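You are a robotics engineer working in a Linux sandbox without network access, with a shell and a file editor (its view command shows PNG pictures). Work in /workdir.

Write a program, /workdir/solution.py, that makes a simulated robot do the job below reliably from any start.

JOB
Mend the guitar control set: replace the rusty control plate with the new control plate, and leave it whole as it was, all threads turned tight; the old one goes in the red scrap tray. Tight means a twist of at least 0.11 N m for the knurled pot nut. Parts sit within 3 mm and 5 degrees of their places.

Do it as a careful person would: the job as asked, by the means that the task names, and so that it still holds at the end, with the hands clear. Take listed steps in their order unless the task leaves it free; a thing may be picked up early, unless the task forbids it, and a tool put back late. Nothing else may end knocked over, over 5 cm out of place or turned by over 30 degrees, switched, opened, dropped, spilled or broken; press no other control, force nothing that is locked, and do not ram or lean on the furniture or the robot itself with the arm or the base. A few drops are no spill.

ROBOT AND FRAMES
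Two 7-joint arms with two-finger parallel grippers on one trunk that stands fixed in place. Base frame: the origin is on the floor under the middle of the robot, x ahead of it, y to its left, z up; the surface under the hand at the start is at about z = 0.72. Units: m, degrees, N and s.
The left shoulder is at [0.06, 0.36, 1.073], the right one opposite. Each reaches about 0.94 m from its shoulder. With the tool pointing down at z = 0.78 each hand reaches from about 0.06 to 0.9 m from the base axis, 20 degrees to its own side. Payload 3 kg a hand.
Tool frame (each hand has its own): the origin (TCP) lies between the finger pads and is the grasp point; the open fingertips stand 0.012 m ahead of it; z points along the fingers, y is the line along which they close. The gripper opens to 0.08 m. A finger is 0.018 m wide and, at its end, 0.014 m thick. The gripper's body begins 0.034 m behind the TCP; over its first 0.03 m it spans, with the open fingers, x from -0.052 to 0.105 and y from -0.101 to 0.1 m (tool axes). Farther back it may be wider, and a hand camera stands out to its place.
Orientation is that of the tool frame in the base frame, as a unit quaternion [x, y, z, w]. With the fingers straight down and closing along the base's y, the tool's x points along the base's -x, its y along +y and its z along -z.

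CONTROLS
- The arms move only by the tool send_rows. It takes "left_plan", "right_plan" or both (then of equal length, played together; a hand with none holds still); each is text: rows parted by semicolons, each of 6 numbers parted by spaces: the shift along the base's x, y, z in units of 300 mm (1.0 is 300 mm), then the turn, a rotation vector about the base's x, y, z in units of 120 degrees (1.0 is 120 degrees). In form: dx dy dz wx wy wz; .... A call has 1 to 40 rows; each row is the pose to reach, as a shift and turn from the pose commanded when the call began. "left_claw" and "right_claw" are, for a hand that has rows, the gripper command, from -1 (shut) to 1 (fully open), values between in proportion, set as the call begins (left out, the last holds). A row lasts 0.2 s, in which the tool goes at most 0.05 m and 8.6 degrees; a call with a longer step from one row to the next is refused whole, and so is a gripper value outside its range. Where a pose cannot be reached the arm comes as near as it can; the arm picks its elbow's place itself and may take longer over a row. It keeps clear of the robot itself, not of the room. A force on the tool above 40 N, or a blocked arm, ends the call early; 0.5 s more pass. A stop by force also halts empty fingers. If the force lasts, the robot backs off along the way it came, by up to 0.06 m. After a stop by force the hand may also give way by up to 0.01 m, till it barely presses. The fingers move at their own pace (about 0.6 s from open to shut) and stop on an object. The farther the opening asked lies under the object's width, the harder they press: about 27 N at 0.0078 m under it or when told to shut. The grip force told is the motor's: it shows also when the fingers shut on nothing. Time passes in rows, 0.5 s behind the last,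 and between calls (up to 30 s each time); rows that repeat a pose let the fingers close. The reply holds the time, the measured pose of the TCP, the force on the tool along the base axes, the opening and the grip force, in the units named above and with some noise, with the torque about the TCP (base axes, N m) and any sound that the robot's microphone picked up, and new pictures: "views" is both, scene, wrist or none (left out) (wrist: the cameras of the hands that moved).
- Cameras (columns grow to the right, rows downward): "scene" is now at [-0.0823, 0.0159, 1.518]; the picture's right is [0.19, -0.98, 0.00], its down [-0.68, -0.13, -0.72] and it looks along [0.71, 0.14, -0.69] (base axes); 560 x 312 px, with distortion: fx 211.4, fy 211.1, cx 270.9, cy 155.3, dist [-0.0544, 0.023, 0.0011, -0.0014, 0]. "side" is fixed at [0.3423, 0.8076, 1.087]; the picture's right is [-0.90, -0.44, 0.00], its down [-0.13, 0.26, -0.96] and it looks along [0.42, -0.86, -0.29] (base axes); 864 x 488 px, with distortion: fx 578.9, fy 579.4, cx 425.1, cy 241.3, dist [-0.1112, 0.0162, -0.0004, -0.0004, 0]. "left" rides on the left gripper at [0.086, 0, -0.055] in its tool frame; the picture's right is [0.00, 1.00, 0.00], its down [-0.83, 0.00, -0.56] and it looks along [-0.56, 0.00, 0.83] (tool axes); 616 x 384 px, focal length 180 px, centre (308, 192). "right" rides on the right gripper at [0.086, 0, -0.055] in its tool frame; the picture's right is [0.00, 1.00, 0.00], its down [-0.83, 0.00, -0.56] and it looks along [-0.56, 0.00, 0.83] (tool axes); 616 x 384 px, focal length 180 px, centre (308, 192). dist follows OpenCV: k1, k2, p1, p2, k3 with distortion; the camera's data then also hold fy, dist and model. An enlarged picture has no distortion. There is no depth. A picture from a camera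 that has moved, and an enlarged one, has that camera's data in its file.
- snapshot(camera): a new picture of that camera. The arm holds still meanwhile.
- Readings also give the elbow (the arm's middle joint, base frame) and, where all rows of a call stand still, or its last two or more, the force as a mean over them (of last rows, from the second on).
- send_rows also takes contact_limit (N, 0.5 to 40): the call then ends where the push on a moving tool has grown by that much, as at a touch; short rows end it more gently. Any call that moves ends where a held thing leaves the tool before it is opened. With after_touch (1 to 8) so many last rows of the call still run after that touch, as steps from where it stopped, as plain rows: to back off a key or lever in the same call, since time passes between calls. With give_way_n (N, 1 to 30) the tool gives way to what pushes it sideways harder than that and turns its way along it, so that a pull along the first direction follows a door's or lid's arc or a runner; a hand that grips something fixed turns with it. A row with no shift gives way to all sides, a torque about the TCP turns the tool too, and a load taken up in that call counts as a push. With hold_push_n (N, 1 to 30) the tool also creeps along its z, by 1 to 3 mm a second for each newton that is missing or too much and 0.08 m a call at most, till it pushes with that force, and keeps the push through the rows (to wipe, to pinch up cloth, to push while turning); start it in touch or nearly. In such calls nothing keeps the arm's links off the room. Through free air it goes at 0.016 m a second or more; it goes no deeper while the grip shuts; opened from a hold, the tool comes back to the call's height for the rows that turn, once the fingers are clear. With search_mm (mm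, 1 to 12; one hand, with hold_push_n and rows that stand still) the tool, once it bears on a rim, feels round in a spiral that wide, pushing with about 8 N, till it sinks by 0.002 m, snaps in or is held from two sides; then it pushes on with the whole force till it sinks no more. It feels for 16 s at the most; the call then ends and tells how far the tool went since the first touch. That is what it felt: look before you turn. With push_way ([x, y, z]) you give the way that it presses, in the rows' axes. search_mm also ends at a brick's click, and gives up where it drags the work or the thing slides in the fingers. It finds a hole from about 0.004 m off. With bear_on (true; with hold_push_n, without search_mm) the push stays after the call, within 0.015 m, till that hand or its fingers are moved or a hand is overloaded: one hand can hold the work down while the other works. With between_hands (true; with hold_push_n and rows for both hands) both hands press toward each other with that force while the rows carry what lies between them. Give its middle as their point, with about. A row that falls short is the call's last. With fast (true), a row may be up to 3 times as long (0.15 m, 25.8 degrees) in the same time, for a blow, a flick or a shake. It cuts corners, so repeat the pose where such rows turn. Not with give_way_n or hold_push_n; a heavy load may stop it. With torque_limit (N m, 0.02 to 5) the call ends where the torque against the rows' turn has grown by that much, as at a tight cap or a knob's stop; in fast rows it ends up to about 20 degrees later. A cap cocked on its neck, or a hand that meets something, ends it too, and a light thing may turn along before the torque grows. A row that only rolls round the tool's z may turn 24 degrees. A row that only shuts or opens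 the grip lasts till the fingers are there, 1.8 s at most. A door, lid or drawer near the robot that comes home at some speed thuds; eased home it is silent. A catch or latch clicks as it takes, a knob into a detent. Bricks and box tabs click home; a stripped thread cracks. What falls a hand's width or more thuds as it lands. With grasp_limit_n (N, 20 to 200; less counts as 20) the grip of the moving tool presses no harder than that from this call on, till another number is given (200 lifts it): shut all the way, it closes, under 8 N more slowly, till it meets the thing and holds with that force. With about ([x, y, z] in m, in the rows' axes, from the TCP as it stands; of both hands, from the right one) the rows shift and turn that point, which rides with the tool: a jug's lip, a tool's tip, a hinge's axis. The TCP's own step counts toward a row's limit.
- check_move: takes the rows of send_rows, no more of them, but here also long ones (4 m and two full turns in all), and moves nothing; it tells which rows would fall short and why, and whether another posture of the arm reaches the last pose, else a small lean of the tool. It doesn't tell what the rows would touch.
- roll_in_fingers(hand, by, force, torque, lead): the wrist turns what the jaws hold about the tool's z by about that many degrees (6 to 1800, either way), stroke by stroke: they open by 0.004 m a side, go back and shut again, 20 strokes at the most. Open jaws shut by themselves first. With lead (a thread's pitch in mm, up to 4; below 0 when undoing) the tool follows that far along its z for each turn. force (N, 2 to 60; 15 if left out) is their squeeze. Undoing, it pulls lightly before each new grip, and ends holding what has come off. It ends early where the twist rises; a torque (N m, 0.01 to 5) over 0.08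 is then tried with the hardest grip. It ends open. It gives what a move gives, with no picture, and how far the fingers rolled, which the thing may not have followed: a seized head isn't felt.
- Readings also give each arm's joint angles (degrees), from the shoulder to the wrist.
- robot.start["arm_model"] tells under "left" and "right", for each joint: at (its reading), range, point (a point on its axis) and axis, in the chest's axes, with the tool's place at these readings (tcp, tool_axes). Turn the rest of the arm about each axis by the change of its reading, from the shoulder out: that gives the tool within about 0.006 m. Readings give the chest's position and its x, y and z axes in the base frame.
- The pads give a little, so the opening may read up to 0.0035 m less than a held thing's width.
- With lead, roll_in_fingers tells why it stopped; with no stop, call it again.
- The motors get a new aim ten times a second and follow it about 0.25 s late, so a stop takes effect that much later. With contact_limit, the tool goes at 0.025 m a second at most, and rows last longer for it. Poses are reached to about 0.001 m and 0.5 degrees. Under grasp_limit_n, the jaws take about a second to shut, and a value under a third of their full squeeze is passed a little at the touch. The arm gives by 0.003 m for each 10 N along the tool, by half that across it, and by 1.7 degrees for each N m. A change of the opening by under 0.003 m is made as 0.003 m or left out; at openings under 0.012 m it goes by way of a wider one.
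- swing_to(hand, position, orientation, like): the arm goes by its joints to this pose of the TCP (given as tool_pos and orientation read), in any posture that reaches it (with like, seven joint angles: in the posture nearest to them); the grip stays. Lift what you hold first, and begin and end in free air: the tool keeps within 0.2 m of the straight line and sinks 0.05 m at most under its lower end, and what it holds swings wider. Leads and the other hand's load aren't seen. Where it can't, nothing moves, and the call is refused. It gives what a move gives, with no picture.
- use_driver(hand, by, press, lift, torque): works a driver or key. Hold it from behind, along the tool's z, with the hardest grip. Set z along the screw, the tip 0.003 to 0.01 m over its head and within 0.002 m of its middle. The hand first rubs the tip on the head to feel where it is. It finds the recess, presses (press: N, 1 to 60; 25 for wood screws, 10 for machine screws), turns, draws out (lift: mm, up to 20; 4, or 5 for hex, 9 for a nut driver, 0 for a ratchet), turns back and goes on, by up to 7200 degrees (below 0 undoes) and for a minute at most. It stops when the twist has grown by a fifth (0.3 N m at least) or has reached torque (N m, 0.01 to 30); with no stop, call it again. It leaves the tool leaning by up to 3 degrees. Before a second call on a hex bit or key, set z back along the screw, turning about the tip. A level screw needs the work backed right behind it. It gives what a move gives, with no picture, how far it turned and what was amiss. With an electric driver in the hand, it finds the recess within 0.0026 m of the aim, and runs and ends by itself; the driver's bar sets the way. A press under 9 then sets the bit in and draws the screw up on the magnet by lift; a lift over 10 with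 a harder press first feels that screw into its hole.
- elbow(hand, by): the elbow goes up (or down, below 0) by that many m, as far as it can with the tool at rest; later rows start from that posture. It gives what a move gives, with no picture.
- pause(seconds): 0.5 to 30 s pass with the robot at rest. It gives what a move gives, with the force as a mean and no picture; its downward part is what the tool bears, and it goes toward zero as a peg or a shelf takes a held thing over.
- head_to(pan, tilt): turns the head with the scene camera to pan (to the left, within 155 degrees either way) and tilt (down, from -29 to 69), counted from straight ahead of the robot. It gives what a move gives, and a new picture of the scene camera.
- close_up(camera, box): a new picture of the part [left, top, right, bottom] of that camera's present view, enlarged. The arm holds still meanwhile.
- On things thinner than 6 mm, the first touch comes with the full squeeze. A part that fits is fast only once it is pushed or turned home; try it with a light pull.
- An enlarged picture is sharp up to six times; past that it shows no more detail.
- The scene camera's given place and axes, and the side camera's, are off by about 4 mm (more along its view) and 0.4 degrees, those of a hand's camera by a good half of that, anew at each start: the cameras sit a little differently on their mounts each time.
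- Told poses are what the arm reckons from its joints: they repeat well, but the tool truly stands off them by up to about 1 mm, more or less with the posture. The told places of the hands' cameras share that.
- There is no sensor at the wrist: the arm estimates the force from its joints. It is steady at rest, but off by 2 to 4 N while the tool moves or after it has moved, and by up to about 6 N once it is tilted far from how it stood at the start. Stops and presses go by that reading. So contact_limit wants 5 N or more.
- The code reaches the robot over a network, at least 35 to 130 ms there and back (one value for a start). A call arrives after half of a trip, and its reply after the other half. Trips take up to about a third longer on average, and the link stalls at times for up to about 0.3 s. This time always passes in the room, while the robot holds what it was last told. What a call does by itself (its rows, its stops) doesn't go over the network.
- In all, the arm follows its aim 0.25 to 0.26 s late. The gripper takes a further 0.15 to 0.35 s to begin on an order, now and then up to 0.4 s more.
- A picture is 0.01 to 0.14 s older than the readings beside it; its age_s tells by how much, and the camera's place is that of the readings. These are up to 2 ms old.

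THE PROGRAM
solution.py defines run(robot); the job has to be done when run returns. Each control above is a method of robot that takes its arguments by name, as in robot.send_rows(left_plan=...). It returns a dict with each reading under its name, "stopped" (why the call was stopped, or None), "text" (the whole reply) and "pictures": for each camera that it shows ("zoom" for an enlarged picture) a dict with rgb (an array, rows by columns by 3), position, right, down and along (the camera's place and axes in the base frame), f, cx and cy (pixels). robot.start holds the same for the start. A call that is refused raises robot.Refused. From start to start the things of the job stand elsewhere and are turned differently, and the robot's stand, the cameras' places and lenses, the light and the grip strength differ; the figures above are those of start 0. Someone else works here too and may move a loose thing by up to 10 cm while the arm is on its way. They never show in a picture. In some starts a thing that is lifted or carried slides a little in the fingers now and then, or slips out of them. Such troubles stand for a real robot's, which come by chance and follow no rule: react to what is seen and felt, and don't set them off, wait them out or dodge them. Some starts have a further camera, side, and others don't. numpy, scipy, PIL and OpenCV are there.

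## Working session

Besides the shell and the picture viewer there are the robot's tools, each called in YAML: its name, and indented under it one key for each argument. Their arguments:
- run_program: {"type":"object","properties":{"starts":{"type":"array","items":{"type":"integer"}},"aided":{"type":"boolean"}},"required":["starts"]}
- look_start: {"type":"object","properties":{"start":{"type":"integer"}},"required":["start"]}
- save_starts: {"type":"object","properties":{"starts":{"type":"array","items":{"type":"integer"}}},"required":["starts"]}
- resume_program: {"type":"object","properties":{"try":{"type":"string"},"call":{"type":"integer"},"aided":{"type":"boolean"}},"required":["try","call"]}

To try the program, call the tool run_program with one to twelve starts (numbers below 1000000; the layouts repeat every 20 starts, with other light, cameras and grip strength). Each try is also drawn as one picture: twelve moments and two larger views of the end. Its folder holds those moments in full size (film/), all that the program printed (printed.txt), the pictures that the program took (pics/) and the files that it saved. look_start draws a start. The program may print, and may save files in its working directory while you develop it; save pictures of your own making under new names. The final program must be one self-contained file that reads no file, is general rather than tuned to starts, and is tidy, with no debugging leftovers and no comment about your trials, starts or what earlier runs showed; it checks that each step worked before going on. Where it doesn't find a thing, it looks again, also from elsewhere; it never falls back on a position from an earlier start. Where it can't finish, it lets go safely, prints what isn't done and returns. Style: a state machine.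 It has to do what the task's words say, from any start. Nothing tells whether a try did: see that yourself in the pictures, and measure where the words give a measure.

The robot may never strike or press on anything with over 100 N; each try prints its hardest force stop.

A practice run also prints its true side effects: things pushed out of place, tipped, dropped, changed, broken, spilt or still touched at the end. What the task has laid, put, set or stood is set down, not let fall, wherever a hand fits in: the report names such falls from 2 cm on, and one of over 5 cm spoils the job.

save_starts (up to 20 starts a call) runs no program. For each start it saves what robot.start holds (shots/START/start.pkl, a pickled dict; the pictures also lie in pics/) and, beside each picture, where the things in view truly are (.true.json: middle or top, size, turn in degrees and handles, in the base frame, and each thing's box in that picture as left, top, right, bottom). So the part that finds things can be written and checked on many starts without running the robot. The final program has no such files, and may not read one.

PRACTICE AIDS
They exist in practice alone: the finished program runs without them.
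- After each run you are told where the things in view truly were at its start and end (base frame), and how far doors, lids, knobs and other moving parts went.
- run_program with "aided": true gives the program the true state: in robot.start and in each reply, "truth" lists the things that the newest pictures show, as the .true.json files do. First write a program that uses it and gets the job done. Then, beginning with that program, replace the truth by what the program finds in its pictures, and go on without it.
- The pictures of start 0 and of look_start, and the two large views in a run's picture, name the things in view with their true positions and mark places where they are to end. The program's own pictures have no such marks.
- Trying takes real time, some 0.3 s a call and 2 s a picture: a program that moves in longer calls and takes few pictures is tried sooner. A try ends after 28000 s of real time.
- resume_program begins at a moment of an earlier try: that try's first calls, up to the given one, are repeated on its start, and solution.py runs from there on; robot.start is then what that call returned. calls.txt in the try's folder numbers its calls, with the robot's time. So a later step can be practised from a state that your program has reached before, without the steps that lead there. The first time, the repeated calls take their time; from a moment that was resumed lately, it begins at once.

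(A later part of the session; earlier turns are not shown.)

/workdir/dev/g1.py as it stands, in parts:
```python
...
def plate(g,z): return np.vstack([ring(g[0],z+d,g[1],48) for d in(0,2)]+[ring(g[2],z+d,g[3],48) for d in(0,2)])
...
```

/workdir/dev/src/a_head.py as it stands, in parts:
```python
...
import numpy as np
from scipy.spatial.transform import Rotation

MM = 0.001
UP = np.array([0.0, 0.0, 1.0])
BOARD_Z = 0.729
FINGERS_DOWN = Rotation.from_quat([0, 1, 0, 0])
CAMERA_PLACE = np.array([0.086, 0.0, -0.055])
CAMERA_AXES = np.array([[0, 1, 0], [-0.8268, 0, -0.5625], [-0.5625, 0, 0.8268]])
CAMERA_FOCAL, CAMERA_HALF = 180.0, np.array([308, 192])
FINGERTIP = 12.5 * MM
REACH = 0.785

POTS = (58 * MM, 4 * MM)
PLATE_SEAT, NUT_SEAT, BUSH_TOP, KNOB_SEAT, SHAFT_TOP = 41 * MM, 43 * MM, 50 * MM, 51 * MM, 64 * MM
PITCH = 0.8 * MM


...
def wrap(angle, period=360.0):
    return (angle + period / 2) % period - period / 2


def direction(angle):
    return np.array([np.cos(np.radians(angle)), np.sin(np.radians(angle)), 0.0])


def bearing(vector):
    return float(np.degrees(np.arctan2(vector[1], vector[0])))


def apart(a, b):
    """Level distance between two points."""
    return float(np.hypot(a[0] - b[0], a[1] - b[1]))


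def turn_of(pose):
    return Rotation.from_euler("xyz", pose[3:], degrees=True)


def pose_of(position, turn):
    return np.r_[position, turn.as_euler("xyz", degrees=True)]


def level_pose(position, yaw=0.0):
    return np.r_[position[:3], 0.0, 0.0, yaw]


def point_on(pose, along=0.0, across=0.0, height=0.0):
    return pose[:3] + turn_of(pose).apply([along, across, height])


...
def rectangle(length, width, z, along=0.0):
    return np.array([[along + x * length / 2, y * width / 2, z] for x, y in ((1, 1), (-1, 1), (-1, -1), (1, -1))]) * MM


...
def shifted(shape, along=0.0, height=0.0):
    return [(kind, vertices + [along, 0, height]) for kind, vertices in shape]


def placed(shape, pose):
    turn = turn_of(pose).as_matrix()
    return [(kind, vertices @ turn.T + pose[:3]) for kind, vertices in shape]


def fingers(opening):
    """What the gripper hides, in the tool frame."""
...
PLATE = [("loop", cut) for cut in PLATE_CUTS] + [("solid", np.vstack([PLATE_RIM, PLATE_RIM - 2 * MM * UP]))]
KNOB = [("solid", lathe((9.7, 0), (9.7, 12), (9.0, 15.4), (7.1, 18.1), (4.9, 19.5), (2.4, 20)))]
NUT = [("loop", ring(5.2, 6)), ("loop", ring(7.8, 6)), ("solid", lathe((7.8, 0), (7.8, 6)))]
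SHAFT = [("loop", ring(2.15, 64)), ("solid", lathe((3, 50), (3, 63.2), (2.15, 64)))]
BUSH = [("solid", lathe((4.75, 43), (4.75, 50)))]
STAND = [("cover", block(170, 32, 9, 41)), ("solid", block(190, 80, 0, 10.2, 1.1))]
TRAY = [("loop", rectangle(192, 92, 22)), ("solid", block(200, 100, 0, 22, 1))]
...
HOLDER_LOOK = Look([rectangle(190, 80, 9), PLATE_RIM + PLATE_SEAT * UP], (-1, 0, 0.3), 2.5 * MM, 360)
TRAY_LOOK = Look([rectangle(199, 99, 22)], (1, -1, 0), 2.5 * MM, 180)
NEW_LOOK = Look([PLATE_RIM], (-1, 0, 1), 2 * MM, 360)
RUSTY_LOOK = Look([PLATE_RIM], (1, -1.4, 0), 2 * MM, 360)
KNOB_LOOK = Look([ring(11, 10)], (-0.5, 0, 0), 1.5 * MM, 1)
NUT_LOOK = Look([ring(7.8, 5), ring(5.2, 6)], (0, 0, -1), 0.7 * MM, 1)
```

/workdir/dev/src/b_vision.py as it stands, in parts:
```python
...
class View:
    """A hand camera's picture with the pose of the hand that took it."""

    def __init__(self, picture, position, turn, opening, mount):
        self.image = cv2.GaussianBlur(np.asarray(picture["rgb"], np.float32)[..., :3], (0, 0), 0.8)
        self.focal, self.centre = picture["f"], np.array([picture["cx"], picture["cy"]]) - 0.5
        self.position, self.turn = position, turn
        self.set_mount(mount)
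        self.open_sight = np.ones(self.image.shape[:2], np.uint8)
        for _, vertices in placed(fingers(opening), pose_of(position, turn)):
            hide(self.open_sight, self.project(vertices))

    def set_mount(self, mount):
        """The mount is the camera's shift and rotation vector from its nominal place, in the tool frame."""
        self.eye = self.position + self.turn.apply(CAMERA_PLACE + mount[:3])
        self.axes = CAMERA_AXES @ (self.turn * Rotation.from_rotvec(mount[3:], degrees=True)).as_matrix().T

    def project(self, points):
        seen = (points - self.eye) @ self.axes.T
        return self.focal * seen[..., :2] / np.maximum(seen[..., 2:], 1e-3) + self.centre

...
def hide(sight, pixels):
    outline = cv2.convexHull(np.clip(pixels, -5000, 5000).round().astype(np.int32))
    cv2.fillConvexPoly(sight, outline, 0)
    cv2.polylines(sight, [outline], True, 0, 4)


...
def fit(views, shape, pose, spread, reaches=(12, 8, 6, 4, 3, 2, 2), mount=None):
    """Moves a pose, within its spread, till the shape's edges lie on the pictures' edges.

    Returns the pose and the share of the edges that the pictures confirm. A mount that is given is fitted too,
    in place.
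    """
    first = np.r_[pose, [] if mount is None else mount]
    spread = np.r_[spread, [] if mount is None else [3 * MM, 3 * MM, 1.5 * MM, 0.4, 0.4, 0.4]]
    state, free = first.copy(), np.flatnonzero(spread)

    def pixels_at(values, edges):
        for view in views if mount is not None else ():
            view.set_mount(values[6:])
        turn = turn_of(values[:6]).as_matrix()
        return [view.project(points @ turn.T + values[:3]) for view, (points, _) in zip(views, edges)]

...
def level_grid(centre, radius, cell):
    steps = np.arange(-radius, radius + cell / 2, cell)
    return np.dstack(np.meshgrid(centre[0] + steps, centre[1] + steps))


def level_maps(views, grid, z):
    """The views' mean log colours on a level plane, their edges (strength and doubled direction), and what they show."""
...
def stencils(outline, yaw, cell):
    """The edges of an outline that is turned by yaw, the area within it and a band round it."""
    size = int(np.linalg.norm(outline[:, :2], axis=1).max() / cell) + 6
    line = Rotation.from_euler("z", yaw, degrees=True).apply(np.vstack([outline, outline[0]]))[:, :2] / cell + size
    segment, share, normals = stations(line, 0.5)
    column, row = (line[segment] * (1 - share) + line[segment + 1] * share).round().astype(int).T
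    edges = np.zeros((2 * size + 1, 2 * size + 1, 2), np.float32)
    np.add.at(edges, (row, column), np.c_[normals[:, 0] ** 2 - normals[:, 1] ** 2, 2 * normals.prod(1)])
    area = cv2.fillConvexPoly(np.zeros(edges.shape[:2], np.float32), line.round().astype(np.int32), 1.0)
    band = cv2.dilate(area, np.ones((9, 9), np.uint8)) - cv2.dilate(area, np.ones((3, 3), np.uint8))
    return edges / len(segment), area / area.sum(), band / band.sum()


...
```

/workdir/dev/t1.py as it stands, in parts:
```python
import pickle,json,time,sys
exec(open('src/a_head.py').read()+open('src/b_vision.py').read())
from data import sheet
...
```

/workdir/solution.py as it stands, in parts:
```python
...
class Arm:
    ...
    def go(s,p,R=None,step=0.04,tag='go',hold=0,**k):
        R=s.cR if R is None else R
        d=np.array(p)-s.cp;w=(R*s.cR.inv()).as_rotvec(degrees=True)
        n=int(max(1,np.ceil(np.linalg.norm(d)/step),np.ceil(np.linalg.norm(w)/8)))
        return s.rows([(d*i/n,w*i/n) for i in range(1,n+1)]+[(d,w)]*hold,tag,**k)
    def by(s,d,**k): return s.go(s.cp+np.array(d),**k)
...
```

```bash
cd /workdir/dev/src && python3 - <<'EOF'
s=open('a_head.py').read()
s=s.replace("import Rotation\n","import Rotation, Slerp\n")
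s=s.replace('''def point_on(pose''','''def hand_pose(position, heading, lean=0.0):
    """Fingers down; a lean tips the wrist toward the heading."""
    return pose_of(position, yawed(heading) * FINGERS_DOWN * Rotation.from_euler("y", lean, degrees=True))


def raised(pose, height):
    return pose + [0, 0, height, 0, 0, 0]


def compose(outer, inner):
    return pose_of(point_on(outer, *inner[:3]), turn_of(outer) * turn_of(inner))


def inverse(pose):
    back = turn_of(pose).inv()
    return pose_of(-back.apply(pose[:3]), back)


def point_on(pose''')
s=s.replace('''def turn_of(pose)''','''def yawed(angle):
    return Rotation.from_euler("z", angle, degrees=True)


def turn_of(pose)''')
s=s.replace('''PLATE_SEAT, NUT_SEAT, BUSH_TOP, KNOB_SEAT, SHAFT_TOP = 41 * MM, 43 * MM, 50 * MM, 51 * MM, 64 * MM
PITCH = 0.8 * MM
''','''PLATE_SEAT, NUT_SEAT, THREAD_TOP, KNOB_SEAT, SHAFT_TOP = 41 * MM, 43 * MM, 48 * MM, 51 * MM, 64 * MM
STROKE = 270.0
STROKE_LEAD = 0.8 * MM * STROKE / 360
TIGHT_TWIST = 0.14
''')
s=s.replace("REACH = 0.785\n","WRIST_BACK, WRIST_REACH = 0.21, 0.79\n")
open('a_head.py','w').write(s)
s=open('b_vision.py').read()
s=s.replace('''    def __init__(self, picture, position, turn, opening, mount):''','''    def __init__(self, picture, hand, opening, mount):''')
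s=s.replace('''        self.position, self.turn = position, turn
''','''        self.hand = hand
''')
s=s.replace('''        for _, vertices in placed(fingers(opening), pose_of(position, turn)):
            hide(self.open_sight, self.project(vertices))
''','''        self.block_out(fingers(opening), hand)

    def block_out(self, shape, pose):
        for _, vertices in placed(shape, pose):
            hide(self.open_sight, self.project(vertices))
''')
s=s.replace('''        self.eye = self.position + self.turn.apply(CAMERA_PLACE + mount[:3])
        self.axes = CAMERA_AXES @ (self.turn * Rotation''','''        self.eye = point_on(self.hand, *(CAMERA_PLACE + mount[:3]))
        self.axes = CAMERA_AXES @ (turn_of(self.hand) * Rotation''')
s=s.replace('''Rotation.from_euler("z", yaw, degrees=True).apply''','''yawed(yaw).apply''')
s=s.replace("[3 * MM, 3 * MM, 1.5 * MM, 0.4, 0.4, 0.4]","[3 * MM] * 3 + [0.4] * 3")
open('b_vision.py','w').write(s)
EOF
cat > c_arm.py <<'EOF'

# ---------------------------------------------------------------- motion

class Setback(Exception):
    """A step went wrong; another attempt may mend it."""


class Arm:
    """One arm with its gripper and camera. Moves are planned from the measured pose."""

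    def __init__(self, robot, name):
        self.robot, self.name = robot, name
        self.side = 1 if name == "left" else -1
        self.shoulder = np.array([0.06, 0.36 * self.side, 1.073])
        self.mount, self.calibrated = np.zeros(6), False
        self.pose, self.opening = None, None
        self.read(robot.start)

    def read(self, reply):
        self.pose = pose_of(reply[f"{self.name}_tool_pos"], Rotation.from_quat(reply[f"{self.name}_orientation"]))
        self.opening = reply[f"{self.name}_width"]
        return reply

    def neutral(self, position):
        """The heading that puts the last joint in the middle of its range."""
        return bearing(position[:3] - self.shoulder) - 54 * self.side

    def heading(self, pose):
        return self.neutral(pose) + wrap(bearing(turn_of(pose).apply([-1, 0, 0])) - self.neutral(pose))

    def stretch(self, pose):
        return apart(point_on(pose, height=-WRIST_BACK), self.shoulder)

    def reaches(self, pose):
        return self.stretch(pose) < WRIST_REACH and abs(self.heading(pose) - self.neutral(pose)) < 155

    def drawn_in(self, pose):
        """The pose, shifted toward the shoulder as far as is needed to reach it."""
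        excess = max(self.stretch(pose) - WRIST_REACH + 0.01, 0)
        return pose + np.r_[excess * direction(bearing(self.shoulder - pose[:3])), 0, 0, 0]

    def play(self, rows, opening=None, **limits):
        """Runs rows of shifts and rotation vectors; tells whether the call was stopped."""
        scaled = np.asarray(rows, float) / ([0.3] * 3 + [120] * 3)
        order = {f"{self.name}_plan": "; ".join(" ".join(f"{value:.6f}" for value in row) for row in scaled)}
        if opening is not None:
            order[f"{self.name}_claw"] = float(np.clip(opening / 0.04 - 1, -1, 1))
        return bool(self.read(self.robot.send_rows(**order, **limits))["stopped"])

    def set_fingers(self, opening):
        self.play([np.zeros(6)], opening)

    def move(self, goal, pace=0.04, opening=None, **limits):
        """Goes straight to a pose through free air, turning the way that the last joint allows."""
        first, last = self.heading(self.pose), self.heading(goal)
        ends = yawed(-first) * turn_of(self.pose), yawed(-last) * turn_of(goal)
        tilts = Slerp([0, 1], Rotation.from_quat([end.as_quat() for end in ends]))
        angle = abs(last - first) + np.degrees((ends[1] * ends[0].inv()).magnitude())
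        shift = goal[:3] - self.pose[:3]
        count = int(np.ceil(max(np.linalg.norm(shift) / pace, angle / 8, 1)))
        shares = np.arange(1, min(count, 21) + 1) / count
        turns = [yawed(first + share * (last - first)) * tilts(share) * turn_of(self.pose).inv() for share in shares]
        rows = [np.r_[share * shift, turn.as_rotvec(degrees=True)] for share, turn in zip(shares, turns)]
        intended = self.pose[:3] + rows[-1][:3]
        if self.play(rows, opening, **limits):
            raise Setback(f"the {self.name} hand was stopped on its way")
        if np.linalg.norm(self.pose[:3] - intended) > 6 * MM:
            raise Setback(f"the {self.name} hand fell short of its aim")
        if count > len(rows):
            self.move(goal, pace, **limits)

    def settle(self, goal, within=0.3 * MM):
        for _ in range(3):
            if np.linalg.norm(goal[:3] - self.pose[:3]) > within:
                self.move(goal)

    def travel(self, goal, clear_z, pace=0.04, opening=None):
        """Goes to a pose by way of a height that clears the work."""
        if apart(goal, self.pose) > 5 * MM or abs(self.heading(goal) - self.heading(self.pose)) > 5:
            if self.pose[2] < clear_z - 2 * MM:
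                self.move(raised(self.pose, clear_z - self.pose[2]), pace)
            self.move(raised(goal, max(clear_z - goal[2], 0)), pace, opening)
        if np.linalg.norm(goal[:3] - self.pose[:3]) > 2 * MM or opening is not None:
            self.move(goal, pace, opening)

    def lift(self, height, pace=0.004, **limits):
        """Shifts up, or down if the height is negative; tells whether the call was stopped."""
        count = int(np.ceil(abs(height) / pace))
        return self.play(np.outer(np.arange(1, count + 1) / count, [0, 0, height, 0, 0, 0]), **limits)

    def feel(self, depth, force=5):
        """Creeps down; tells whether it touched something."""
        return self.lift(-depth, 1 * MM, contact_limit=force)

    def descend(self, goal):
        """Goes down to a pose below, where nothing should be met."""
        self.settle(raised(goal, self.pose[2] - goal[2]))
        self.move(goal, 5 * MM, contact_limit=9)

    def roll(self, angle, rise=0.0, pace=23.0, **limits):
        """Turns about the upright fingers; tells whether the call was stopped."""
        count = max(int(np.ceil(abs(angle) / pace)), 1)
        return self.play(np.outer(np.arange(1, count + 1) / count, [0, 0, rise, 0, 0, angle]), **limits)

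    def look(self, target, zoom):
        """An enlarged picture round a point."""
        seen = CAMERA_AXES @ (compose(inverse(self.pose), level_pose(target))[:3] - CAMERA_PLACE)
        half = CAMERA_HALF / zoom
        middle = np.clip(CAMERA_HALF + CAMERA_FOCAL * seen[:2] / max(seen[2], 0.01), half, 2 * CAMERA_HALF - half)
        box = [int(round(value)) for value in np.r_[middle - half, middle + half]]
        reply = self.read(self.robot.close_up(camera=self.name, box=box))
        return View(reply["pictures"]["zoom"], self.pose, self.opening, self.mount)

    def withdraw(self):
        if self.pose[2] < 0.88:
            self.lift(0.88 - self.pose[2], 0.02)
        self.move(hand_pose([0.42, 0.45 * self.side, 1.0], 0), opening=0.08)

EOF
cat > d_job.py <<'EOF'

# ---------------------------------------------------------------- the job

class Thing:
    """Something on the bench. Its pose is that of the middle of its underside."""

    def __init__(self, name, shape, look, zoom, spread):
        self.name, self.shape, self.look, self.zoom, self.spread = name, shape, look, zoom, spread
        self.pose = None


class Part(Thing):
    """A thing that has a seat on the holder."""

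    def __init__(self, name, shape, look, zoom, spread, along, seat, width, grip_height, fitted=True):
        super().__init__(name, shape, look, zoom, spread)
        self.seat = level_pose([along, 0, seat])
        self.width, self.grip_height, self.fitted = width, grip_height, fitted
        self.in_hand = None


SLIDE_AND_TURN = (4 * MM, 4 * MM, 0, 0, 0, 3)
SLIDE = (4 * MM, 4 * MM, 0, 0, 0, 0)


class Mender:
    def __init__(self, robot):
        self.robot = robot
        self.arms = [Arm(robot, "left"), Arm(robot, "right")]
        self.arm = None
        self.holder = Thing("holder", None, HOLDER_LOOK, 2, SLIDE_AND_TURN)
        self.tray = Thing("tray", TRAY, TRAY_LOOK, 1.4, SLIDE_AND_TURN)
        names = list(zip(("outer", "middle"), POTS))
        self.knobs = [Part(f"{name} knob", KNOB, KNOB_LOOK, 3, SLIDE, along, KNOB_SEAT, 18.7 * MM, 14 * MM)
                      for name, along in names]
        self.nuts = [Part(f"{name} nut", NUT, NUT_LOOK, 4, SLIDE, along, NUT_SEAT, 14.4 * MM, 13.2 * MM)
                     for name, along in names]
        self.old = Part("rusty plate", PLATE, RUSTY_LOOK, 1.5, SLIDE_AND_TURN, 0, PLATE_SEAT, 32.9 * MM, 7.6 * MM)
        self.new = Part("new plate", PLATE, NEW_LOOK, 1.5, SLIDE_AND_TURN, 0, PLATE_SEAT, 32.9 * MM, 7.6 * MM, False)
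        self.parts = self.knobs + self.nuts + [self.old, self.new]
        self.held = None
        self.update_holder()

    # -- bookkeeping

    @property
    def level(self):
        return self.holder.pose[2]

    @property
    def clear_z(self):
        return self.level + 0.097

    def seat(self, part):
        return compose(self.holder.pose, part.seat)

    def update_holder(self):
        """Gives the holder the shape that it has with the parts now on it."""
        shape = []
        for knob, nut in zip(self.knobs, self.nuts):
            shape += placed(KNOB, knob.seat) if knob.fitted else shifted(SHAFT, knob.seat[0])
            shape += placed(NUT, nut.seat) if nut.fitted else shifted(BUSH, nut.seat[0])
        if self.old.fitted or self.new.fitted:
            shape += placed(PLATE, self.old.seat)
        self.holder.shape = shape + STAND

    def set_fitted(self, part, fitted):
        part.fitted = fitted
        self.update_holder()

    def facing_holder(self):
        """The heading square to the holder that looks away from the robot."""
        return wrap(self.holder.pose[5] + 90, 180)

    def engage(self, arm):
        if self.arm not in (None, arm):
            self.arm.withdraw()
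        self.arm = arm
        if not arm.calibrated:
            self.calibrate()
        return arm

    def engage_nearest(self, place):
        return self.engage(min(self.arms, key=lambda arm: apart(arm.shoulder, place) - 0.02 * (arm is self.arm)))

    # -- seeing

    def view_from(self, place, heading, height, zoom, back=0.0):
        arm = self.arm
        arm.travel(arm.drawn_in(hand_pose(place[:3] + height * UP - back * direction(heading), heading)), self.clear_z)
        return self.view(place, zoom)

    def view(self, place, zoom):
        view = self.arm.look(place, zoom)
        if self.held:
            view.block_out(self.held.shape, compose(view.hand, self.held.in_hand))
        return view

    def calibrate(self):
        """Finds the camera's mount from views all round the holder."""
        arm, holder = self.arm, self.holder
        self.sight(holder, hand_pose(point_on(holder.pose, height=0.13), self.facing_holder()))
        middle = point_on(holder.pose, height=0.035)
        views = [self.view_from(middle, arm.neutral(middle) + side * arm.side, height, 2)
                 for side, height in ((140, 0.065), (70, 0.10), (0, 0.075), (-70, 0.10), (-140, 0.065))]
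        mount, pose = arm.mount.copy(), holder.pose
        for reaches in ((14, 12, 10, 8, 6), (6, 4, 3, 2, 2)):
            pose, share = fit(views, holder.shape, pose, SLIDE_AND_TURN, reaches, mount)
        if share < 0.5:
            raise Setback(f"the {arm.name} camera's views of the holder disagree")
        arm.mount, arm.calibrated, holder.pose = mount, True, pose

    def sight(self, thing, hand, target=None):
        """Measures a thing from a pose of the hand, and searches for it if it is gone. Tells whether it had stayed."""
        self.arm.travel(self.arm.drawn_in(hand), self.clear_z)
        view = self.view(thing.pose if target is None else target, thing.zoom)
        pose, share = fit([view], thing.shape, thing.pose, thing.spread)
        if share < 0.45:
            self.search(thing, thing.pose, 0.14)
            return False
        stayed = apart(pose, thing.pose) < 4 * MM
        thing.pose = pose
        return stayed

    def search(self, thing, around, radius):
        """Looks for a thing from one place after another, and checks what might be it from near by."""
        centre = np.r_[around[:2], self.level + 9 * MM * (thing is self.new)]
        facing = self.facing_holder()
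        for turn, back in ((0, 0.04), (-70 * self.arm.side, 0.02), (50 * self.arm.side, 0.02)):
            view = self.view_from(centre, facing + turn, 0.10 + 0.5 * radius, 1.3, back)
            if thing is not self.holder:
                view.block_out(self.holder.shape, self.holder.pose)
            for guess, merit in candidates([view], thing.look, centre, radius):
                if merit > 0.55 and self.confirm(thing, guess):
                    return
        raise Setback(f"the {thing.name} is not to be seen")

    def confirm(self, thing, guess):
        facing = self.facing_holder()
        views = [self.view_from(guess, facing + turn * self.arm.side, 0.12, thing.zoom) for turn in (0, -90)]
        spread = np.array(thing.spread) + [0, 0, 4 * MM * (thing is self.new), 0, 0, 0]
        ways = (0, 180) if thing.look.yaw_period == 360 else (0,)
        pose, share = max((fit(views, thing.shape, guess + [0, 0, 0, 0, 0, way], spread) for way in ways),
                          key=lambda result: result[1])
        if share > 0.45:
            thing.pose = pose
        return share > 0.45

    def hover(self, thing, aim, height):
        """Comes to rest over the pose that aim() gives, once the thing is seen to stay where it is."""
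        for _ in range(4):
            hand = aim()
            if self.sight(thing, raised(hand, height), None if thing is not self.holder else raised(hand, -0.03)):
                self.arm.travel(raised(aim(), height), self.clear_z)
                return aim()
        raise Setback(f"the {thing.name} does not stay in one place")

    def free_spot(self, part):
        """A bare patch of the bench on the robot's side of the holder, and the pose of the hand over it."""
        arm, facing = self.arm, self.facing_holder()
        centre = self.holder.pose[:3] - 0.09 * direction(facing)
        view = self.view_from(centre, facing, 0.15, 1.3, 0.02)
        grid = level_grid(centre, 0.16, 2 * MM)
        logs, _, shown = level_maps([view], grid, self.level)
        clutter = np.sqrt(sum((slope ** 2).sum(2) for slope in np.gradient(logs, axis=(0, 1)))) + 1 - shown
        footprint, _, = stencils(rectangle(26, 60, 0), facing, 2 * MM)[1:]
        cost = cv2.dilate(cv2.blur(clutter, (2, 2)), (footprint > 0).astype(np.uint8))
        cost += np.linalg.norm(grid - self.seat(part)[:2], axis=2)
        cost[(grid - self.holder.pose[:2]) @ direction(facing)[:2] > -0.067] = np.inf
        for other in self.parts + [self.tray]:
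            if other.pose is not None and other is not part and not getattr(other, "fitted", False):
                corners = np.vstack([vertices for _, vertices in placed(other.shape, other.pose)])
                outline = cv2.convexHull(corners[:, :2].astype(np.float32))
                near = [cv2.pointPolygonTest(outline, tuple(spot), True) > -0.04 for spot in grid.reshape(-1, 2).tolist()]
                cost[np.reshape(near, cost.shape)] = np.inf
        spot = grid[np.unravel_index(cost.argmin(), cost.shape)]
        return hand_pose(np.r_[spot, self.level + part.grip_height], facing)

    # -- handling

    def clasp(self, part):
        self.arm.set_fingers(0)
        self.check_grip(part)

    def check_grip(self, part):
        if abs(self.arm.opening - part.width) > 2.5 * MM:
            raise Setback(f"the {part.name} is not in the fingers")

    def take(self, part, pose):
        """Notes that the part, which is at that pose, now goes with the hand."""
        self.held, part.in_hand = part, compose(inverse(self.arm.pose), pose)
        self.set_fitted(part, False)

    def release(self, margin=10 * MM):
        part, self.held = self.held, None
        part.pose = compose(self.arm.pose, part.in_hand)
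        self.arm.set_fingers(part.width + margin)

    def carry(self, goal):
        self.arm.travel(goal, self.clear_z, 0.025)
        self.check_grip(self.held)

    def set_down(self, goal):
        """Carries the held part over a pose of the hand, lowers it till it touches, and lets go."""
        arm, part = self.arm, self.held
        self.carry(raised(goal, self.clear_z - goal[2]))
        arm.move(raised(goal, 0.03), 0.02)
        arm.descend(raised(goal, 6 * MM))
        if not arm.feel(20 * MM):
            raise Setback(f"the {part.name} met nothing to rest on")
        self.check_grip(part)
        self.release()
        part.pose = level_pose(part.pose, part.pose[5])
        if abs(part.pose[2] - self.level) < 2.5 * MM:
            part.pose[2] = self.level
        arm.lift(0.035, 0.01)

    def park(self, goal):
        part = self.held
        self.set_down(goal)
        self.sight(part, self.arm.pose)

    def pick_round(self, part):
        """Takes a loose knob or nut off the bench."""
        arm = self.arm
        arm.set_fingers(part.width + 14 * MM)
        grip = self.hover(part, lambda: hand_pose(part.pose[:3] + part.grip_height * UP, self.facing_holder()), 0.04)
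        arm.descend(raised(grip, 3 * MM))
        if not arm.feel(8 * MM):
            raise Setback(f"the fingers met nothing beside the {part.name}")
        arm.lift(part.grip_height - FINGERTIP + 0.3 * MM)
        arm.settle(np.r_[grip[:2], arm.pose[2], grip[3:]])
        self.clasp(part)
        self.take(part, level_pose(np.r_[grip[:2], arm.pose[2] - part.grip_height], part.pose[5]))

    def over_pot(self, part, height):
        return self.hover(self.holder, lambda: hand_pose(self.seat(part)[:3] + part.grip_height * UP,
                                                         self.facing_holder()), height)

    def feel_plate(self, grip):
        """Lowers the open fingers onto the plate round a pot; returns the hand's height at the touch."""
        floor = self.level + NUT_SEAT + FINGERTIP
        self.arm.descend(raised(grip, floor + 4 * MM - grip[2]))
        if not self.arm.feel(9 * MM):
            raise Setback("the fingers did not meet the plate")
        floor = self.arm.pose[2]
        self.arm.lift(1.5 * MM)
        return floor

    def begin_stroke(self, nut, axis, z, heading):
        """Swings the open fingers round a nut and shuts them on it."""
        arm = self.arm
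        arm.roll(heading - arm.heading(arm.pose))
        arm.settle(hand_pose(np.r_[axis[:2], z], heading), 0.4 * MM)
        self.clasp(nut)

    def yields_to_pull(self):
        """Pulls lightly at what the fingers hold; tells whether it comes along."""
        before = self.arm.pose[2]
        self.arm.lift(2 * MM)
        if self.arm.pose[2] - before > 1.2 * MM:
            return True
        self.arm.lift(-2 * MM)
        return False

    def plan_plate(self, start, goals):
        """The arm, the grip and the goal that carry a plate with the least lean of the hand."""
        plans = []
        for arm in self.arms:
            for way in (0, 180):
                for lean in range(-16, 17, 2):
                    grip = hand_pose([POTS[1], 0, self.new.grip_height], way, lean)
                    for index, goal in enumerate(goals):
                        ends = compose(start, grip), compose(goal, grip)
                        if all(arm.reaches(end) for end in ends):
                            effort = sum(arm.stretch(end) * 10 + abs(arm.heading(end) - arm.neutral(end)) / 50 for end in ends)
                            plans.append((abs(lean) + effort, arm, grip, index))
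        if not plans:
            raise Setback("neither arm reaches both ends of the plate's way")
        return min(plans, key=lambda plan: plan[0])[1:]

    def measure_held(self, spread, zoom):
        """Measures how the held part sits in the fingers."""
        part = self.held
        expected = compose(self.arm.pose, part.in_hand)
        view = self.arm.look(expected, zoom)
        pose, share = fit([view], part.shape, expected, spread)
        return compose(inverse(view.hand), pose), share

    # -- states

    def survey(self):
        views = [View(self.robot.start["pictures"][arm.name], arm.pose, arm.opening, arm.mount) for arm in self.arms]
        self.holder.pose = candidates(views, HOLDER_LOOK, [0.62, 0, BOARD_Z], 0.36)[0][0]
        for arm in self.arms:
            arm.withdraw()
        self.engage_nearest(self.seat(self.knobs[0]))
        self.search(self.tray, self.holder.pose, 0.30)
        self.search(self.new, self.holder.pose, 0.30)

    def pull_knob(self, knob):
        arm = self.engage_nearest(self.seat(knob))
        spot = self.free_spot(knob)
        arm.set_fingers(knob.width + 14 * MM)
        grip = self.over_pot(knob, 0.035)
        arm.descend(grip)
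        self.clasp(knob)
        self.take(knob, level_pose(arm.pose[:3] - knob.grip_height * UP, self.holder.pose[5]))
        arm.lift(SHAFT_TOP - KNOB_SEAT + 7 * MM, 2 * MM)
        self.check_grip(knob)
        self.park(spot)

    def undo_nut(self, nut):
        arm = self.engage_nearest(self.seat(nut))
        spot = self.free_spot(nut)
        arm.set_fingers(nut.width + 10 * MM)
        axis = self.over_pot(nut, 0.035)
        floor = self.feel_plate(axis)
        for stroke in range(16):
            z = floor + 0.8 * MM + min(stroke * STROKE_LEAD, THREAD_TOP - NUT_SEAT)
            self.begin_stroke(nut, axis, z, arm.neutral(axis) - STROKE / 2)
            arm.roll(STROKE, STROKE_LEAD)
            if stroke > 5 and self.yields_to_pull():
                break
            arm.set_fingers(nut.width + 10 * MM)
        else:
            raise Setback(f"the {nut.name} does not come off")
        self.take(nut, level_pose(arm.pose[:3] - nut.grip_height * UP))
        arm.lift(SHAFT_TOP - THREAD_TOP + 5 * MM)
        self.check_grip(nut)
        self.park(spot)

    def scrap_plate(self, plate):
        floors = [level_pose([0, 0, 4 * MM], way) for way in (0, 180)]
        arm, grip, index = self.plan_plate(self.seat(plate), [compose(self.tray.pose, floor) for floor in floors])
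        self.engage(arm).set_fingers(plate.width + 16 * MM)
        hand = self.hover(self.holder, lambda: compose(self.seat(plate), grip), 0.05)
        arm.descend(hand)
        self.clasp(plate)
        self.take(plate, self.seat(plate))
        arm.lift(SHAFT_TOP - PLATE_SEAT + 12 * MM)
        self.check_grip(plate)
        plate.in_hand, share = self.measure_held((3 * MM, 3 * MM, 3 * MM, 2, 2, 3), 1.5)
        self.set_down(self.hover(self.tray, lambda: compose(compose(self.tray.pose, floors[index]), inverse(plate.in_hand)), 0.09))
        self.sight(plate, raised(arm.pose, 0.05))

    def fit_plate(self, plate):
        arm, grip, _ = self.plan_plate(plate.pose, [self.seat(plate)])
        self.engage(arm).set_fingers(plate.width + 16 * MM)
        self.confirm(plate, plate.pose)
        arm.descend(self.hover(plate, lambda: compose(plate.pose, grip), 0.07))
        self.clasp(plate)
        self.take(plate, plate.pose)
        arm.lift(0.02)
        self.check_grip(plate)
        plate.in_hand, share = self.measure_held((3 * MM, 3 * MM, 3 * MM, 2, 2, 3), 1.5)

        def aim():
            return compose(self.seat(plate), inverse(plate.in_hand))

        self.hover(self.holder, aim, 0.05)
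        arm.move(raised(aim(), 0.03))
        plate.in_hand, share = self.measure_held((1 * MM, 1 * MM, 1 * MM, 1, 1, 1), 1.5)
        arm.descend(raised(aim(), 0.026))
        arm.feel(14 * MM) or arm.settle(raised(aim(), 0.012)) or arm.feel(16 * MM)
        self.measure_held((1 * MM, 1 * MM, 1 * MM, 1, 1, 1), 1.5)
        if arm.pose[2] - aim()[2] > 2.5 * MM:
            raise Setback("the new plate does not go down over the pots")
        self.release()
        self.set_fitted(plate, True)
        arm.lift(0.05, 0.01)

    def tighten_nut(self, nut):
        arm = self.engage_nearest(self.seat(nut))
        self.pick_round(nut)
        axis = self.over_pot(nut, 0.04)
        self.measure_held(SLIDE, 6)
        start = arm.neutral(axis) + STROKE / 2
        top = hand_pose(axis[:3] + (THREAD_TOP - NUT_SEAT) * UP, start)
        arm.move(raised(top, 0.022))
        arm.descend(raised(top, 5 * MM))
        if not arm.feel(9 * MM, 6):
            raise Setback(f"the {nut.name} did not meet its thread")
        z = arm.pose[2]
        arm.lift(-1 * MM)
        arm.roll(-STROKE, -STROKE_LEAD)
        self.release()
        self.set_fitted(nut, True)
        arm.lift(1 * MM)
        arm.roll(self.facing_holder() - arm.heading(arm.pose))
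        floor = self.feel_plate(axis)
        for stroke in range(1, 16):
            self.begin_stroke(nut, axis, max(z - stroke * STROKE_LEAD, floor + 0.5 * MM + STROKE_LEAD), start)
            if stroke > 6 and arm.roll(-45, 0, 4, torque_limit=TIGHT_TWIST):
                break
            arm.roll(start - STROKE - arm.heading(arm.pose), -STROKE_LEAD)
            if stroke == 2 and self.yields_to_pull():
                raise Setback(f"the {nut.name} has not caught its thread")
            arm.set_fingers(nut.width + 10 * MM)
        else:
            raise Setback(f"the {nut.name} does not get tight")
        arm.set_fingers(nut.width + 10 * MM)
        arm.lift(0.04, 0.01)

    def push_knob(self, knob):
        arm = self.engage_nearest(self.seat(knob))
        self.pick_round(knob)
        home = self.over_pot(knob, 0.035)
        self.measure_held(SLIDE, 5)
        arm.descend(raised(home, SHAFT_TOP - KNOB_SEAT + 3 * MM))
        arm.feel(18 * MM, 6)
        arm.feel(arm.pose[2] - home[2] + 12 * MM, 25)
        self.measure_held(SLIDE, 5)
        self.release()
        self.set_fitted(knob, True)
        arm.lift(0.035, 0.01)

    def inspect(self):
        self.sight(self.holder, hand_pose(point_on(self.holder.pose, height=0.11), self.facing_holder()))
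        self.arm.withdraw()

    def work(self):
        steps = ([(self.survey,)] + [(self.pull_knob, knob) for knob in self.knobs] + [(self.undo_nut, nut) for nut in self.nuts]
                 + [(self.scrap_plate, self.old), (self.fit_plate, self.new)] + [(self.tighten_nut, nut) for nut in self.nuts]
                 + [(self.push_knob, knob) for knob in self.knobs] + [(self.inspect,)])
        for step, *what in steps:
            step(*what)


def run(robot):
    Mender(robot).work()
EOF
cat > z_hooks.py <<'EOF'


# ---------------------------------------------------------------- DEV HOOKS
import pickle as _pk, traceback as _tb, time as _time
np.set_printoptions(precision=1, suppress=True, linewidth=200)
_log = open('log.txt', 'w'); _META = []; _FITS = []; _T = {'t': 0, 'n': 0, 'truth': {}}
def _L(*a):
    _log.write(f"{_T['n']:4d} {_T['t']:6.1f} " + ' '.join(str(x) for x in a) + '\n'); _log.flush()
def _P(p): return str(np.r_[np.array(p[:3]) * 1000, p[3:]])
_read = Arm.read
def _read2(self, r):
    _read(self, r); _T['t'] = r['t']; _T['r'] = r; _T['arm'] = self; return r
Arm.read = _read2
class _Robot:
    def __init__(s, r): s._r = r; s.start = r.start; s.Refused = r.Refused
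    def __getattr__(s, k):
        f = getattr(s._r, k)
        def g(**a):
            _T['n'] += 1; r = f(**a); _T['t'] = r['t']
            if r.get('pictures'):
                _META.append(dict(n=_T['n'], t=r['t'], truth=r.get('truth'), cam=a.get('camera')))
                cur = {}
                for t in r.get('truth') or []:
                    if 'centre' in t: cur.setdefault(t['name'], []).append((t['centre'], t.get('yaw'), t.get('tilt')))
                for n, v in cur.items():
                    for e in v:
                        if e not in _T['truth'].setdefault(n, []): _L('      TRUE', n, *e)
                    _T['truth'][n] = (_T['truth'][n] + v)[-6:] if len(v) == 1 and 'kn' in n else v
            return r
        return g
_play = Arm.play
def _play2(self, rows, opening=None, **k):
    s = _play(self, rows, opening, **k); r = _T['r']; h = self.name
    extra = [l[:170] for l in r['text'].split('\n') if not l.startswith(('t:', 'left_', 'right_', 'chest', 'head', 'right j', 'left j'))]
    tl = np.degrees(np.arccos(np.clip(-turn_of(self.pose).apply([0, 0, 1])[2], -1, 1)))
    _L('   ', h[0], len(rows), _P(np.array(rows[-1])), '' if opening is None else f'o={opening*1000:.0f}', k or '', '->', self.pose[:3] * 1000,
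       f'h={self.heading(self.pose):.1f} tl={tl:.1f} w={self.opening*1000:.1f} g={r[h+"_grip_force"]} F={r[h+"_force"]} Mz={r[h+"_moment"][2]}', extra or '')
    return s
Arm.play = _play2
_vinit = View.__init__
def _vinit2(self, picture, hand, opening, mount):
    _vinit(self, picture, hand, opening, mount)
    self.n = _T['n']
    if _META and _META[-1]['n'] == self.n:
        _META[-1].update(hand=hand.copy(), opening=opening, mount=mount.copy(), f=picture['f'], cx=picture['cx'], cy=picture['cy'])
View.__init__ = _vinit2
_fit = fit
def fit(views, shape, pose, spread, *a, **k):
    p, q = _fit(views, shape, pose, spread, *a, **k)
    name = next((n for n in ('KNOB', 'NUT', 'PLATE', 'TRAY') if globals()[n] is shape), 'HOLDER')
    _L('  fit', name, [v.n for v in views], f'q={q:.2f}', _P(p), 'd', _P(p - pose), '' if len(a) < 2 else _P(a[1]))
    _FITS.append(dict(name=name, views=[v.n for v in views], start=np.array(pose), pose=p.copy(), q=q, spread=spread, state=_T.get('state'), fitted=[x.fitted for x in _T['job'].parts],
                      held=_T['job'].held and (_T['job'].held.name, _T['job'].held.in_hand.copy())))
    return p, q
_cand = candidates
def candidates(views, look, *a, **k):
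    c = _cand(views, look, *a, **k); _L('  cand', [v.n for v in views], [f'{m:.2f} {_P(p[[0,1,2,5]])}' for p, m in c]); return c
def _wrapm(name):
    f = getattr(Mender, name)
    def g(self, *a, **k):
        _T['job'] = self
        if name in _STATES: _T['state'] = name; _save(); _snap(self, name)
        _L('==' if name in _STATES else ' -', name, *[getattr(x, 'name', '') for x in a])
        try: return f(self, *a, **k)
        except Setback as e:
            if name in _STATES: _L('!! SETBACK', name, e); _print('setback', _T['n'], name, e)
            raise
    setattr(Mender, name, g)
_SNAP = {}
def _snap(job, name):
    _SNAP[_T['n']] = _pk.dumps(dict(state=name, things=[{k: v for k, v in vars(t).items() if k not in ('look', 'shape')} for t in [job.holder, job.tray] + job.parts],
        arms=[(a.mount, a.calibrated) for a in job.arms], arm=job.arm and job.arm.name))
def _save(): _pk.dump(dict(meta=_META, fits=_FITS, snap=_SNAP), open('meta.pkl', 'wb'))
_STATES = [n for n in ('survey', 'pull_knob', 'undo_nut', 'scrap_plate', 'fit_plate', 'screw_nut', 'tighten_nut', 'push_knob', 'inspect', 'recover') if hasattr(Mender, n)]
for _n in _STATES + ['calibrate', 'search', 'free_spot', 'set_down', 'pick_round']:
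    if hasattr(Mender, _n): _wrapm(_n)
_print = print; _run = run
def run(robot):
    t0 = _time.process_time()
    try: _run(_Robot(robot))
    except Exception:
        _L(_tb.format_exc()); _print(_tb.format_exc()[-300:])
    _save(); _print('calls', _T['n'], 't', _T['t'], 'cpu', round(_time.process_time() - t0))
EOF
cat > ../build.sh <<'EOF'
#!/bin/bash
cd /workdir/dev/src
if [ "$1" = final ]; then cat a_head.py b_vision.py c_arm.py d_job.py > /workdir/solution.py
else cat a_head.py b_vision.py c_arm.py d_job.py z_hooks.py "$@" > /workdir/solution.py; fi
python3 -m py_compile /workdir/solution.py && wc -l /workdir/solution.py; rm -rf /workdir/__pycache__
EOF
chmod +x ../build.sh; ../build.sh
```

```text
978 /workdir/solution.py
```

run_program:
  starts: [2,4]
  aided: true

```text
start 2: the program ran to its end; ended at 11 s after 4 calls; force stops 0; side effects: none; picture: runs/014_start2/film.png
truly, at the start (base frame, m): new control plate middle [0.545, 0.165, 0.739], turned -90.0 degrees; knurled pot nut middle [0.585, -0.034, 0.775], turned -90.0 degrees; knurled control knob middle [0.585, -0.034, 0.79], turned -90.0 degrees; knurled pot nut middle [0.585, -0.088, 0.775], turned -90.0 degrees; knurled control knob middle [0.585, -0.088, 0.79], turned -90.0 degrees; rusty control plate middle [0.585, -0.03, 0.771], turned -90.0 degrees; scrap tray top [0.595, -0.23, 0.733], turned -90.0 degrees; red scrap tray middle [0.595, -0.23, 0.74], turned -90.0 degrees; harness holder middle [0.585, -0.03, 0.761], turned -90.0 degrees; repair parts board middle [0.595, -0.03, 0.729], turned -90.0 degrees; blue flannel middle [0.73, -0.451, 0.737], its own corners [[0.7, -0.378, 0.721], [0.656, -0.479, 0.722], [0.753, -0.547, 0.727], [0.804, -0.371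, 0.723]], 30% lying open; repair leaflet middle [0.844, -0.12, 0.853], turned -89.0 degrees; red tape gun middle [0.93, 0.396, 0.749], turned -90.0 degrees
truly, at the end (base frame, m): new control plate middle [0.545, 0.165, 0.739], turned -90.0 degrees; knurled pot nut middle [0.585, -0.034, 0.775], turned -90.0 degrees; knurled control knob middle [0.585, -0.034, 0.79], turned -90.0 degrees; knurled pot nut middle [0.585, -0.088, 0.775], turned -90.0 degrees; knurled control knob middle [0.585, -0.088, 0.79], turned -90.0 degrees; rusty control plate middle [0.585, -0.03, 0.771], turned -90.0 degrees; scrap tray top [0.595, -0.23, 0.733], turned -90.0 degrees; harness holder middle [0.585, -0.03, 0.761], turned -90.0 degrees; repair parts board middle [0.595, -0.03, 0.729], turned -90.0 degrees; red scrap tray middle [0.595, -0.23, 0.74], turned -90.0 degrees; repair leaflet middle [0.844, -0.12, 0.853], turned -89.0 degrees
ne 457, in look
    reply = self.read(self.robot.close_up(camera=self.name, box=box))
                      ~~~~~~~~~~~~~~~~~~~^^^^^^^^^^^^^^^^^^^^^^^^^^^
  File "solution.py", line 914, in g
    _T['n'] += 1; r = f(**a); _T['t'] = r['t']
                                        ~^^^^^
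KeyError: 't'

calls 4 t 10.5 cpu 2

start 4: the program ran to its end; ended at 10 s after 4 calls; force stops 0; side effects: none; picture: runs/014_start4/film.png
truly, at the start (base frame, m): new control plate middle [0.545, 0.265, 0.739], turned -90.0 degrees; knurled pot nut middle [0.585, 0.066, 0.775], turned -90.0 degrees; knurled control knob middle [0.585, 0.066, 0.79], turned -90.0 degrees; knurled pot nut middle [0.585, 0.012, 0.775], turned -90.0 degrees; knurled control knob middle [0.585, 0.012, 0.79], turned -90.0 degrees; rusty control plate middle [0.585, 0.07, 0.771], turned -90.0 degrees; scrap tray top [0.595, -0.13, 0.733], turned -90.0 degrees; red scrap tray middle [0.595, -0.13, 0.74], turned -90.0 degrees; harness holder middle [0.585, 0.07, 0.761], turned -90.0 degrees; repair parts board middle [0.595, 0.07, 0.729], turned -90.0 degrees; repair leaflet middle [0.818, 0.003, 0.853], turned -90.0 degrees; blue flannel middle [0.73, -0.351, 0.737], its own corners [[0.7, -0.278, 0.721], [0.656, -0.378, 0.722], [0.753, -0.447, 0.727], [0.804, -0.271, 0.723]], 30% lying open
truly, at the end (base frame, m): new control plate middle [0.545, 0.265, 0.739], turned -90.0 degrees; knurled pot nut middle [0.585, 0.066, 0.775], turned -90.0 degrees; knurled control knob middle [0.585, 0.066, 0.79], turned -90.0 degrees; knurled pot nut middle [0.585, 0.012, 0.775], turned -90.0 degrees; knurled control knob middle [0.585, 0.012, 0.79], turned -90.0 degrees; rusty control plate middle [0.585, 0.07, 0.771], turned -90.0 degrees; scrap tray top [0.595, -0.13, 0.733], turned -90.0 degrees; harness holder middle [0.585, 0.07, 0.761], turned -90.0 degrees; repair parts board middle [0.595, 0.07, 0.729], turned -90.0 degrees; red scrap tray middle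 [0.595, -0.13, 0.74], turned -90.0 degrees; repair leaflet middle [0.818, 0.003, 0.853], turned -90.0 degrees; blue flannel middle [0.73, -0.351, 0.737], its own corners [[0.7, -0.278, 0.721], [0.656, -0.378, 0.722], [0.753, -0.447, 0.727], [0.804, -0.271, 0.723]], 30% lying open
ne 457, in look
    reply = self.read(self.robot.close_up(camera=self.name, box=box))
                      ~~~~~~~~~~~~~~~~~~~^^^^^^^^^^^^^^^^^^^^^^^^^^^
  File "solution.py", line 914, in g
    _T['n'] += 1; r = f(**a); _T['t'] = r['t']
                                        ~^^^^^
KeyError: 't'

calls 4 t 9.4 cpu 2
```

```bash
cd /workdir/dev/src && python3 - <<'EOF'
s=open('c_arm.py').read()
s=s.replace('''        reply = self.read(self.robot.close_up(camera=self.name, box=box))
        return View(reply["pictures"]["zoom"], self.pose''','''        picture = self.robot.close_up(camera=self.name, box=box)["pictures"]["zoom"]
        return View(picture, self.pose''')
open('c_arm.py','w').write(s)
s=open('z_hooks.py').read()
s=s.replace("r = f(**a); _T['t'] = r['t']","r = f(**a)").replace("t=r['t'], truth","t=_T['t'], truth")
s=s.replace("cy=picture['cy'])","cy=picture['cy'], told=picture['position'])")
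open('z_hooks.py','w').write(s)
EOF
../build.sh
```

```text
978 /workdir/solution.py
```

run_program:
  starts: [2,4]
  aided: true

```text
start 2: the program ran to its end; ended at 399 s after 289 calls; force stops 0; side effects: cp new is still touched; picture: runs/015_start2/film.png
truly, at the start (base frame, m): new control plate middle [0.545, 0.165, 0.739], turned -90.0 degrees; knurled pot nut middle [0.585, -0.034, 0.775], turned -90.0 degrees; knurled control knob middle [0.585, -0.034, 0.79], turned -90.0 degrees; knurled pot nut middle [0.585, -0.088, 0.775], turned -90.0 degrees; knurled control knob middle [0.585, -0.088, 0.79], turned -90.0 degrees; rusty control plate middle [0.585, -0.03, 0.771], turned -90.0 degrees; scrap tray top [0.595, -0.23, 0.733], turned -90.0 degrees; red scrap tray middle [0.595, -0.23, 0.74], turned -90.0 degrees; harness holder middle [0.585, -0.03, 0.761], turned -90.0 degrees; repair parts board middle [0.595, -0.03, 0.729], turned -90.0 degrees; blue flannel middle [0.73, -0.451, 0.737], its own corners [[0.7, -0.378, 0.721], [0.656, -0.479, 0.722], [0.753, -0.547, 0.727], [0.804, -0.371, 0.723]], 30% lying open; repair leaflet middle [0.844, -0.12, 0.853], turned -89.0 degrees; red tape gun middle [0.93, 0.396, 0.749], turned -90.0 degrees
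truly, at the end (base frame, m): new control plate middle [0.585, -0.031, 0.779], turned -90.0 degrees; knurled pot nut middle [0.465, -0.033, 0.723], turned 67.0 degrees; knurled control knob middle [0.517, 0.024, 0.739], turned -90.0 degrees; knurled pot nut middle [0.517, -0.102, 0.732], turned 67.0 degrees; knurled control knob middle [0.517, -0.05, 0.739], turned -90.0 degrees; rusty control plate middle [0.595, -0.23, 0.734], turned -180.0 degrees; scrap tray top [0.595, -0.23, 0.733], turned -90.0 degrees; harness holder middle [0.584, -0.031, 0.761], turned -90.0 degrees; repair parts board middle [0.595, -0.03, 0.729], turned -90.0 degrees; red scrap tray middle [0.595, -0.23, 0.74], turned -90.0 degrees; repair leaflet middle [0.844, -0.12, 0.853], turned -89.0 degrees; blue flannel middle [0.73, -0.451, 0.737], its own corners [[0.7, -0.378, 0.721], [0.656, -0.479, 0.722], [0.753, -0.547, 0.727], [0.804, -0.371, 0.723]], 30% lying open
setback 289 fit_plate the new plate does not go down over the pots
hat)
    ~~~~^^^^^^^
  File "solution.py", line 959, in g
    try: return f(self, *a, **k)
                ~^^^^^^^^^^^^^^^
  File "solution.py", line 832, in fit_plate
    raise Setback("the new plate does not go down over the pots")
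<run_path>.Setback: the new plate does not go down over the pots

calls 289 t 398.6 cpu 8

start 4: the program ran to its end; ended at 733 s after 539 calls; force stops 0; side effects: none; picture: runs/015_start4/film.png
truly, at the start (base frame, m): new control plate middle [0.545, 0.265, 0.739], turned -90.0 degrees; knurled pot nut middle [0.585, 0.066, 0.775], turned -90.0 degrees; knurled control knob middle [0.585, 0.066, 0.79], turned -90.0 degrees; knurled pot nut middle [0.585, 0.012, 0.775], turned -90.0 degrees; knurled control knob middle [0.585, 0.012, 0.79], turned -90.0 degrees; rusty control plate middle [0.585, 0.07, 0.771], turned -90.0 degrees; scrap tray top [0.595, -0.13, 0.733], turned -90.0 degrees; red scrap tray middle [0.595, -0.13, 0.74], turned -90.0 degrees; harness holder middle [0.585, 0.07, 0.761], turned -90.0 degrees; repair parts board middle [0.595, 0.07, 0.729], turned -90.0 degrees; repair leaflet middle [0.818, 0.003, 0.853], turned -90.0 degrees; blue flannel middle [0.73, -0.351, 0.737], its own corners [[0.7, -0.278, 0.721], [0.656, -0.378, 0.722], [0.753, -0.447, 0.727], [0.804, -0.271, 0.723]], 30% lying open
truly, at the end (base frame, m): new control plate middle [0.584, 0.071, 0.771], turned -90.0 degrees; knurled pot nut middle [0.584, 0.068, 0.775], turned 140.0 degrees; knurled control knob middle [0.584, 0.068, 0.79], turned -91.0 degrees; knurled pot nut middle [0.584, 0.014, 0.775], turned 143.0 degrees; knurled control knob middle [0.584, 0.014, 0.791], turned -93.0 degrees; rusty control plate middle [0.594, -0.13, 0.734], turned 180.0 degrees; scrap tray top [0.595, -0.13, 0.733], turned -90.0 degrees; blue flannel middle [0.73, -0.351, 0.737], its own corners [[0.7, -0.278, 0.721], [0.656, -0.378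, 0.722], [0.753, -0.447, 0.727], [0.804, -0.271, 0.723]], 30% lying open
calls 539 t 732.8 cpu 9
```

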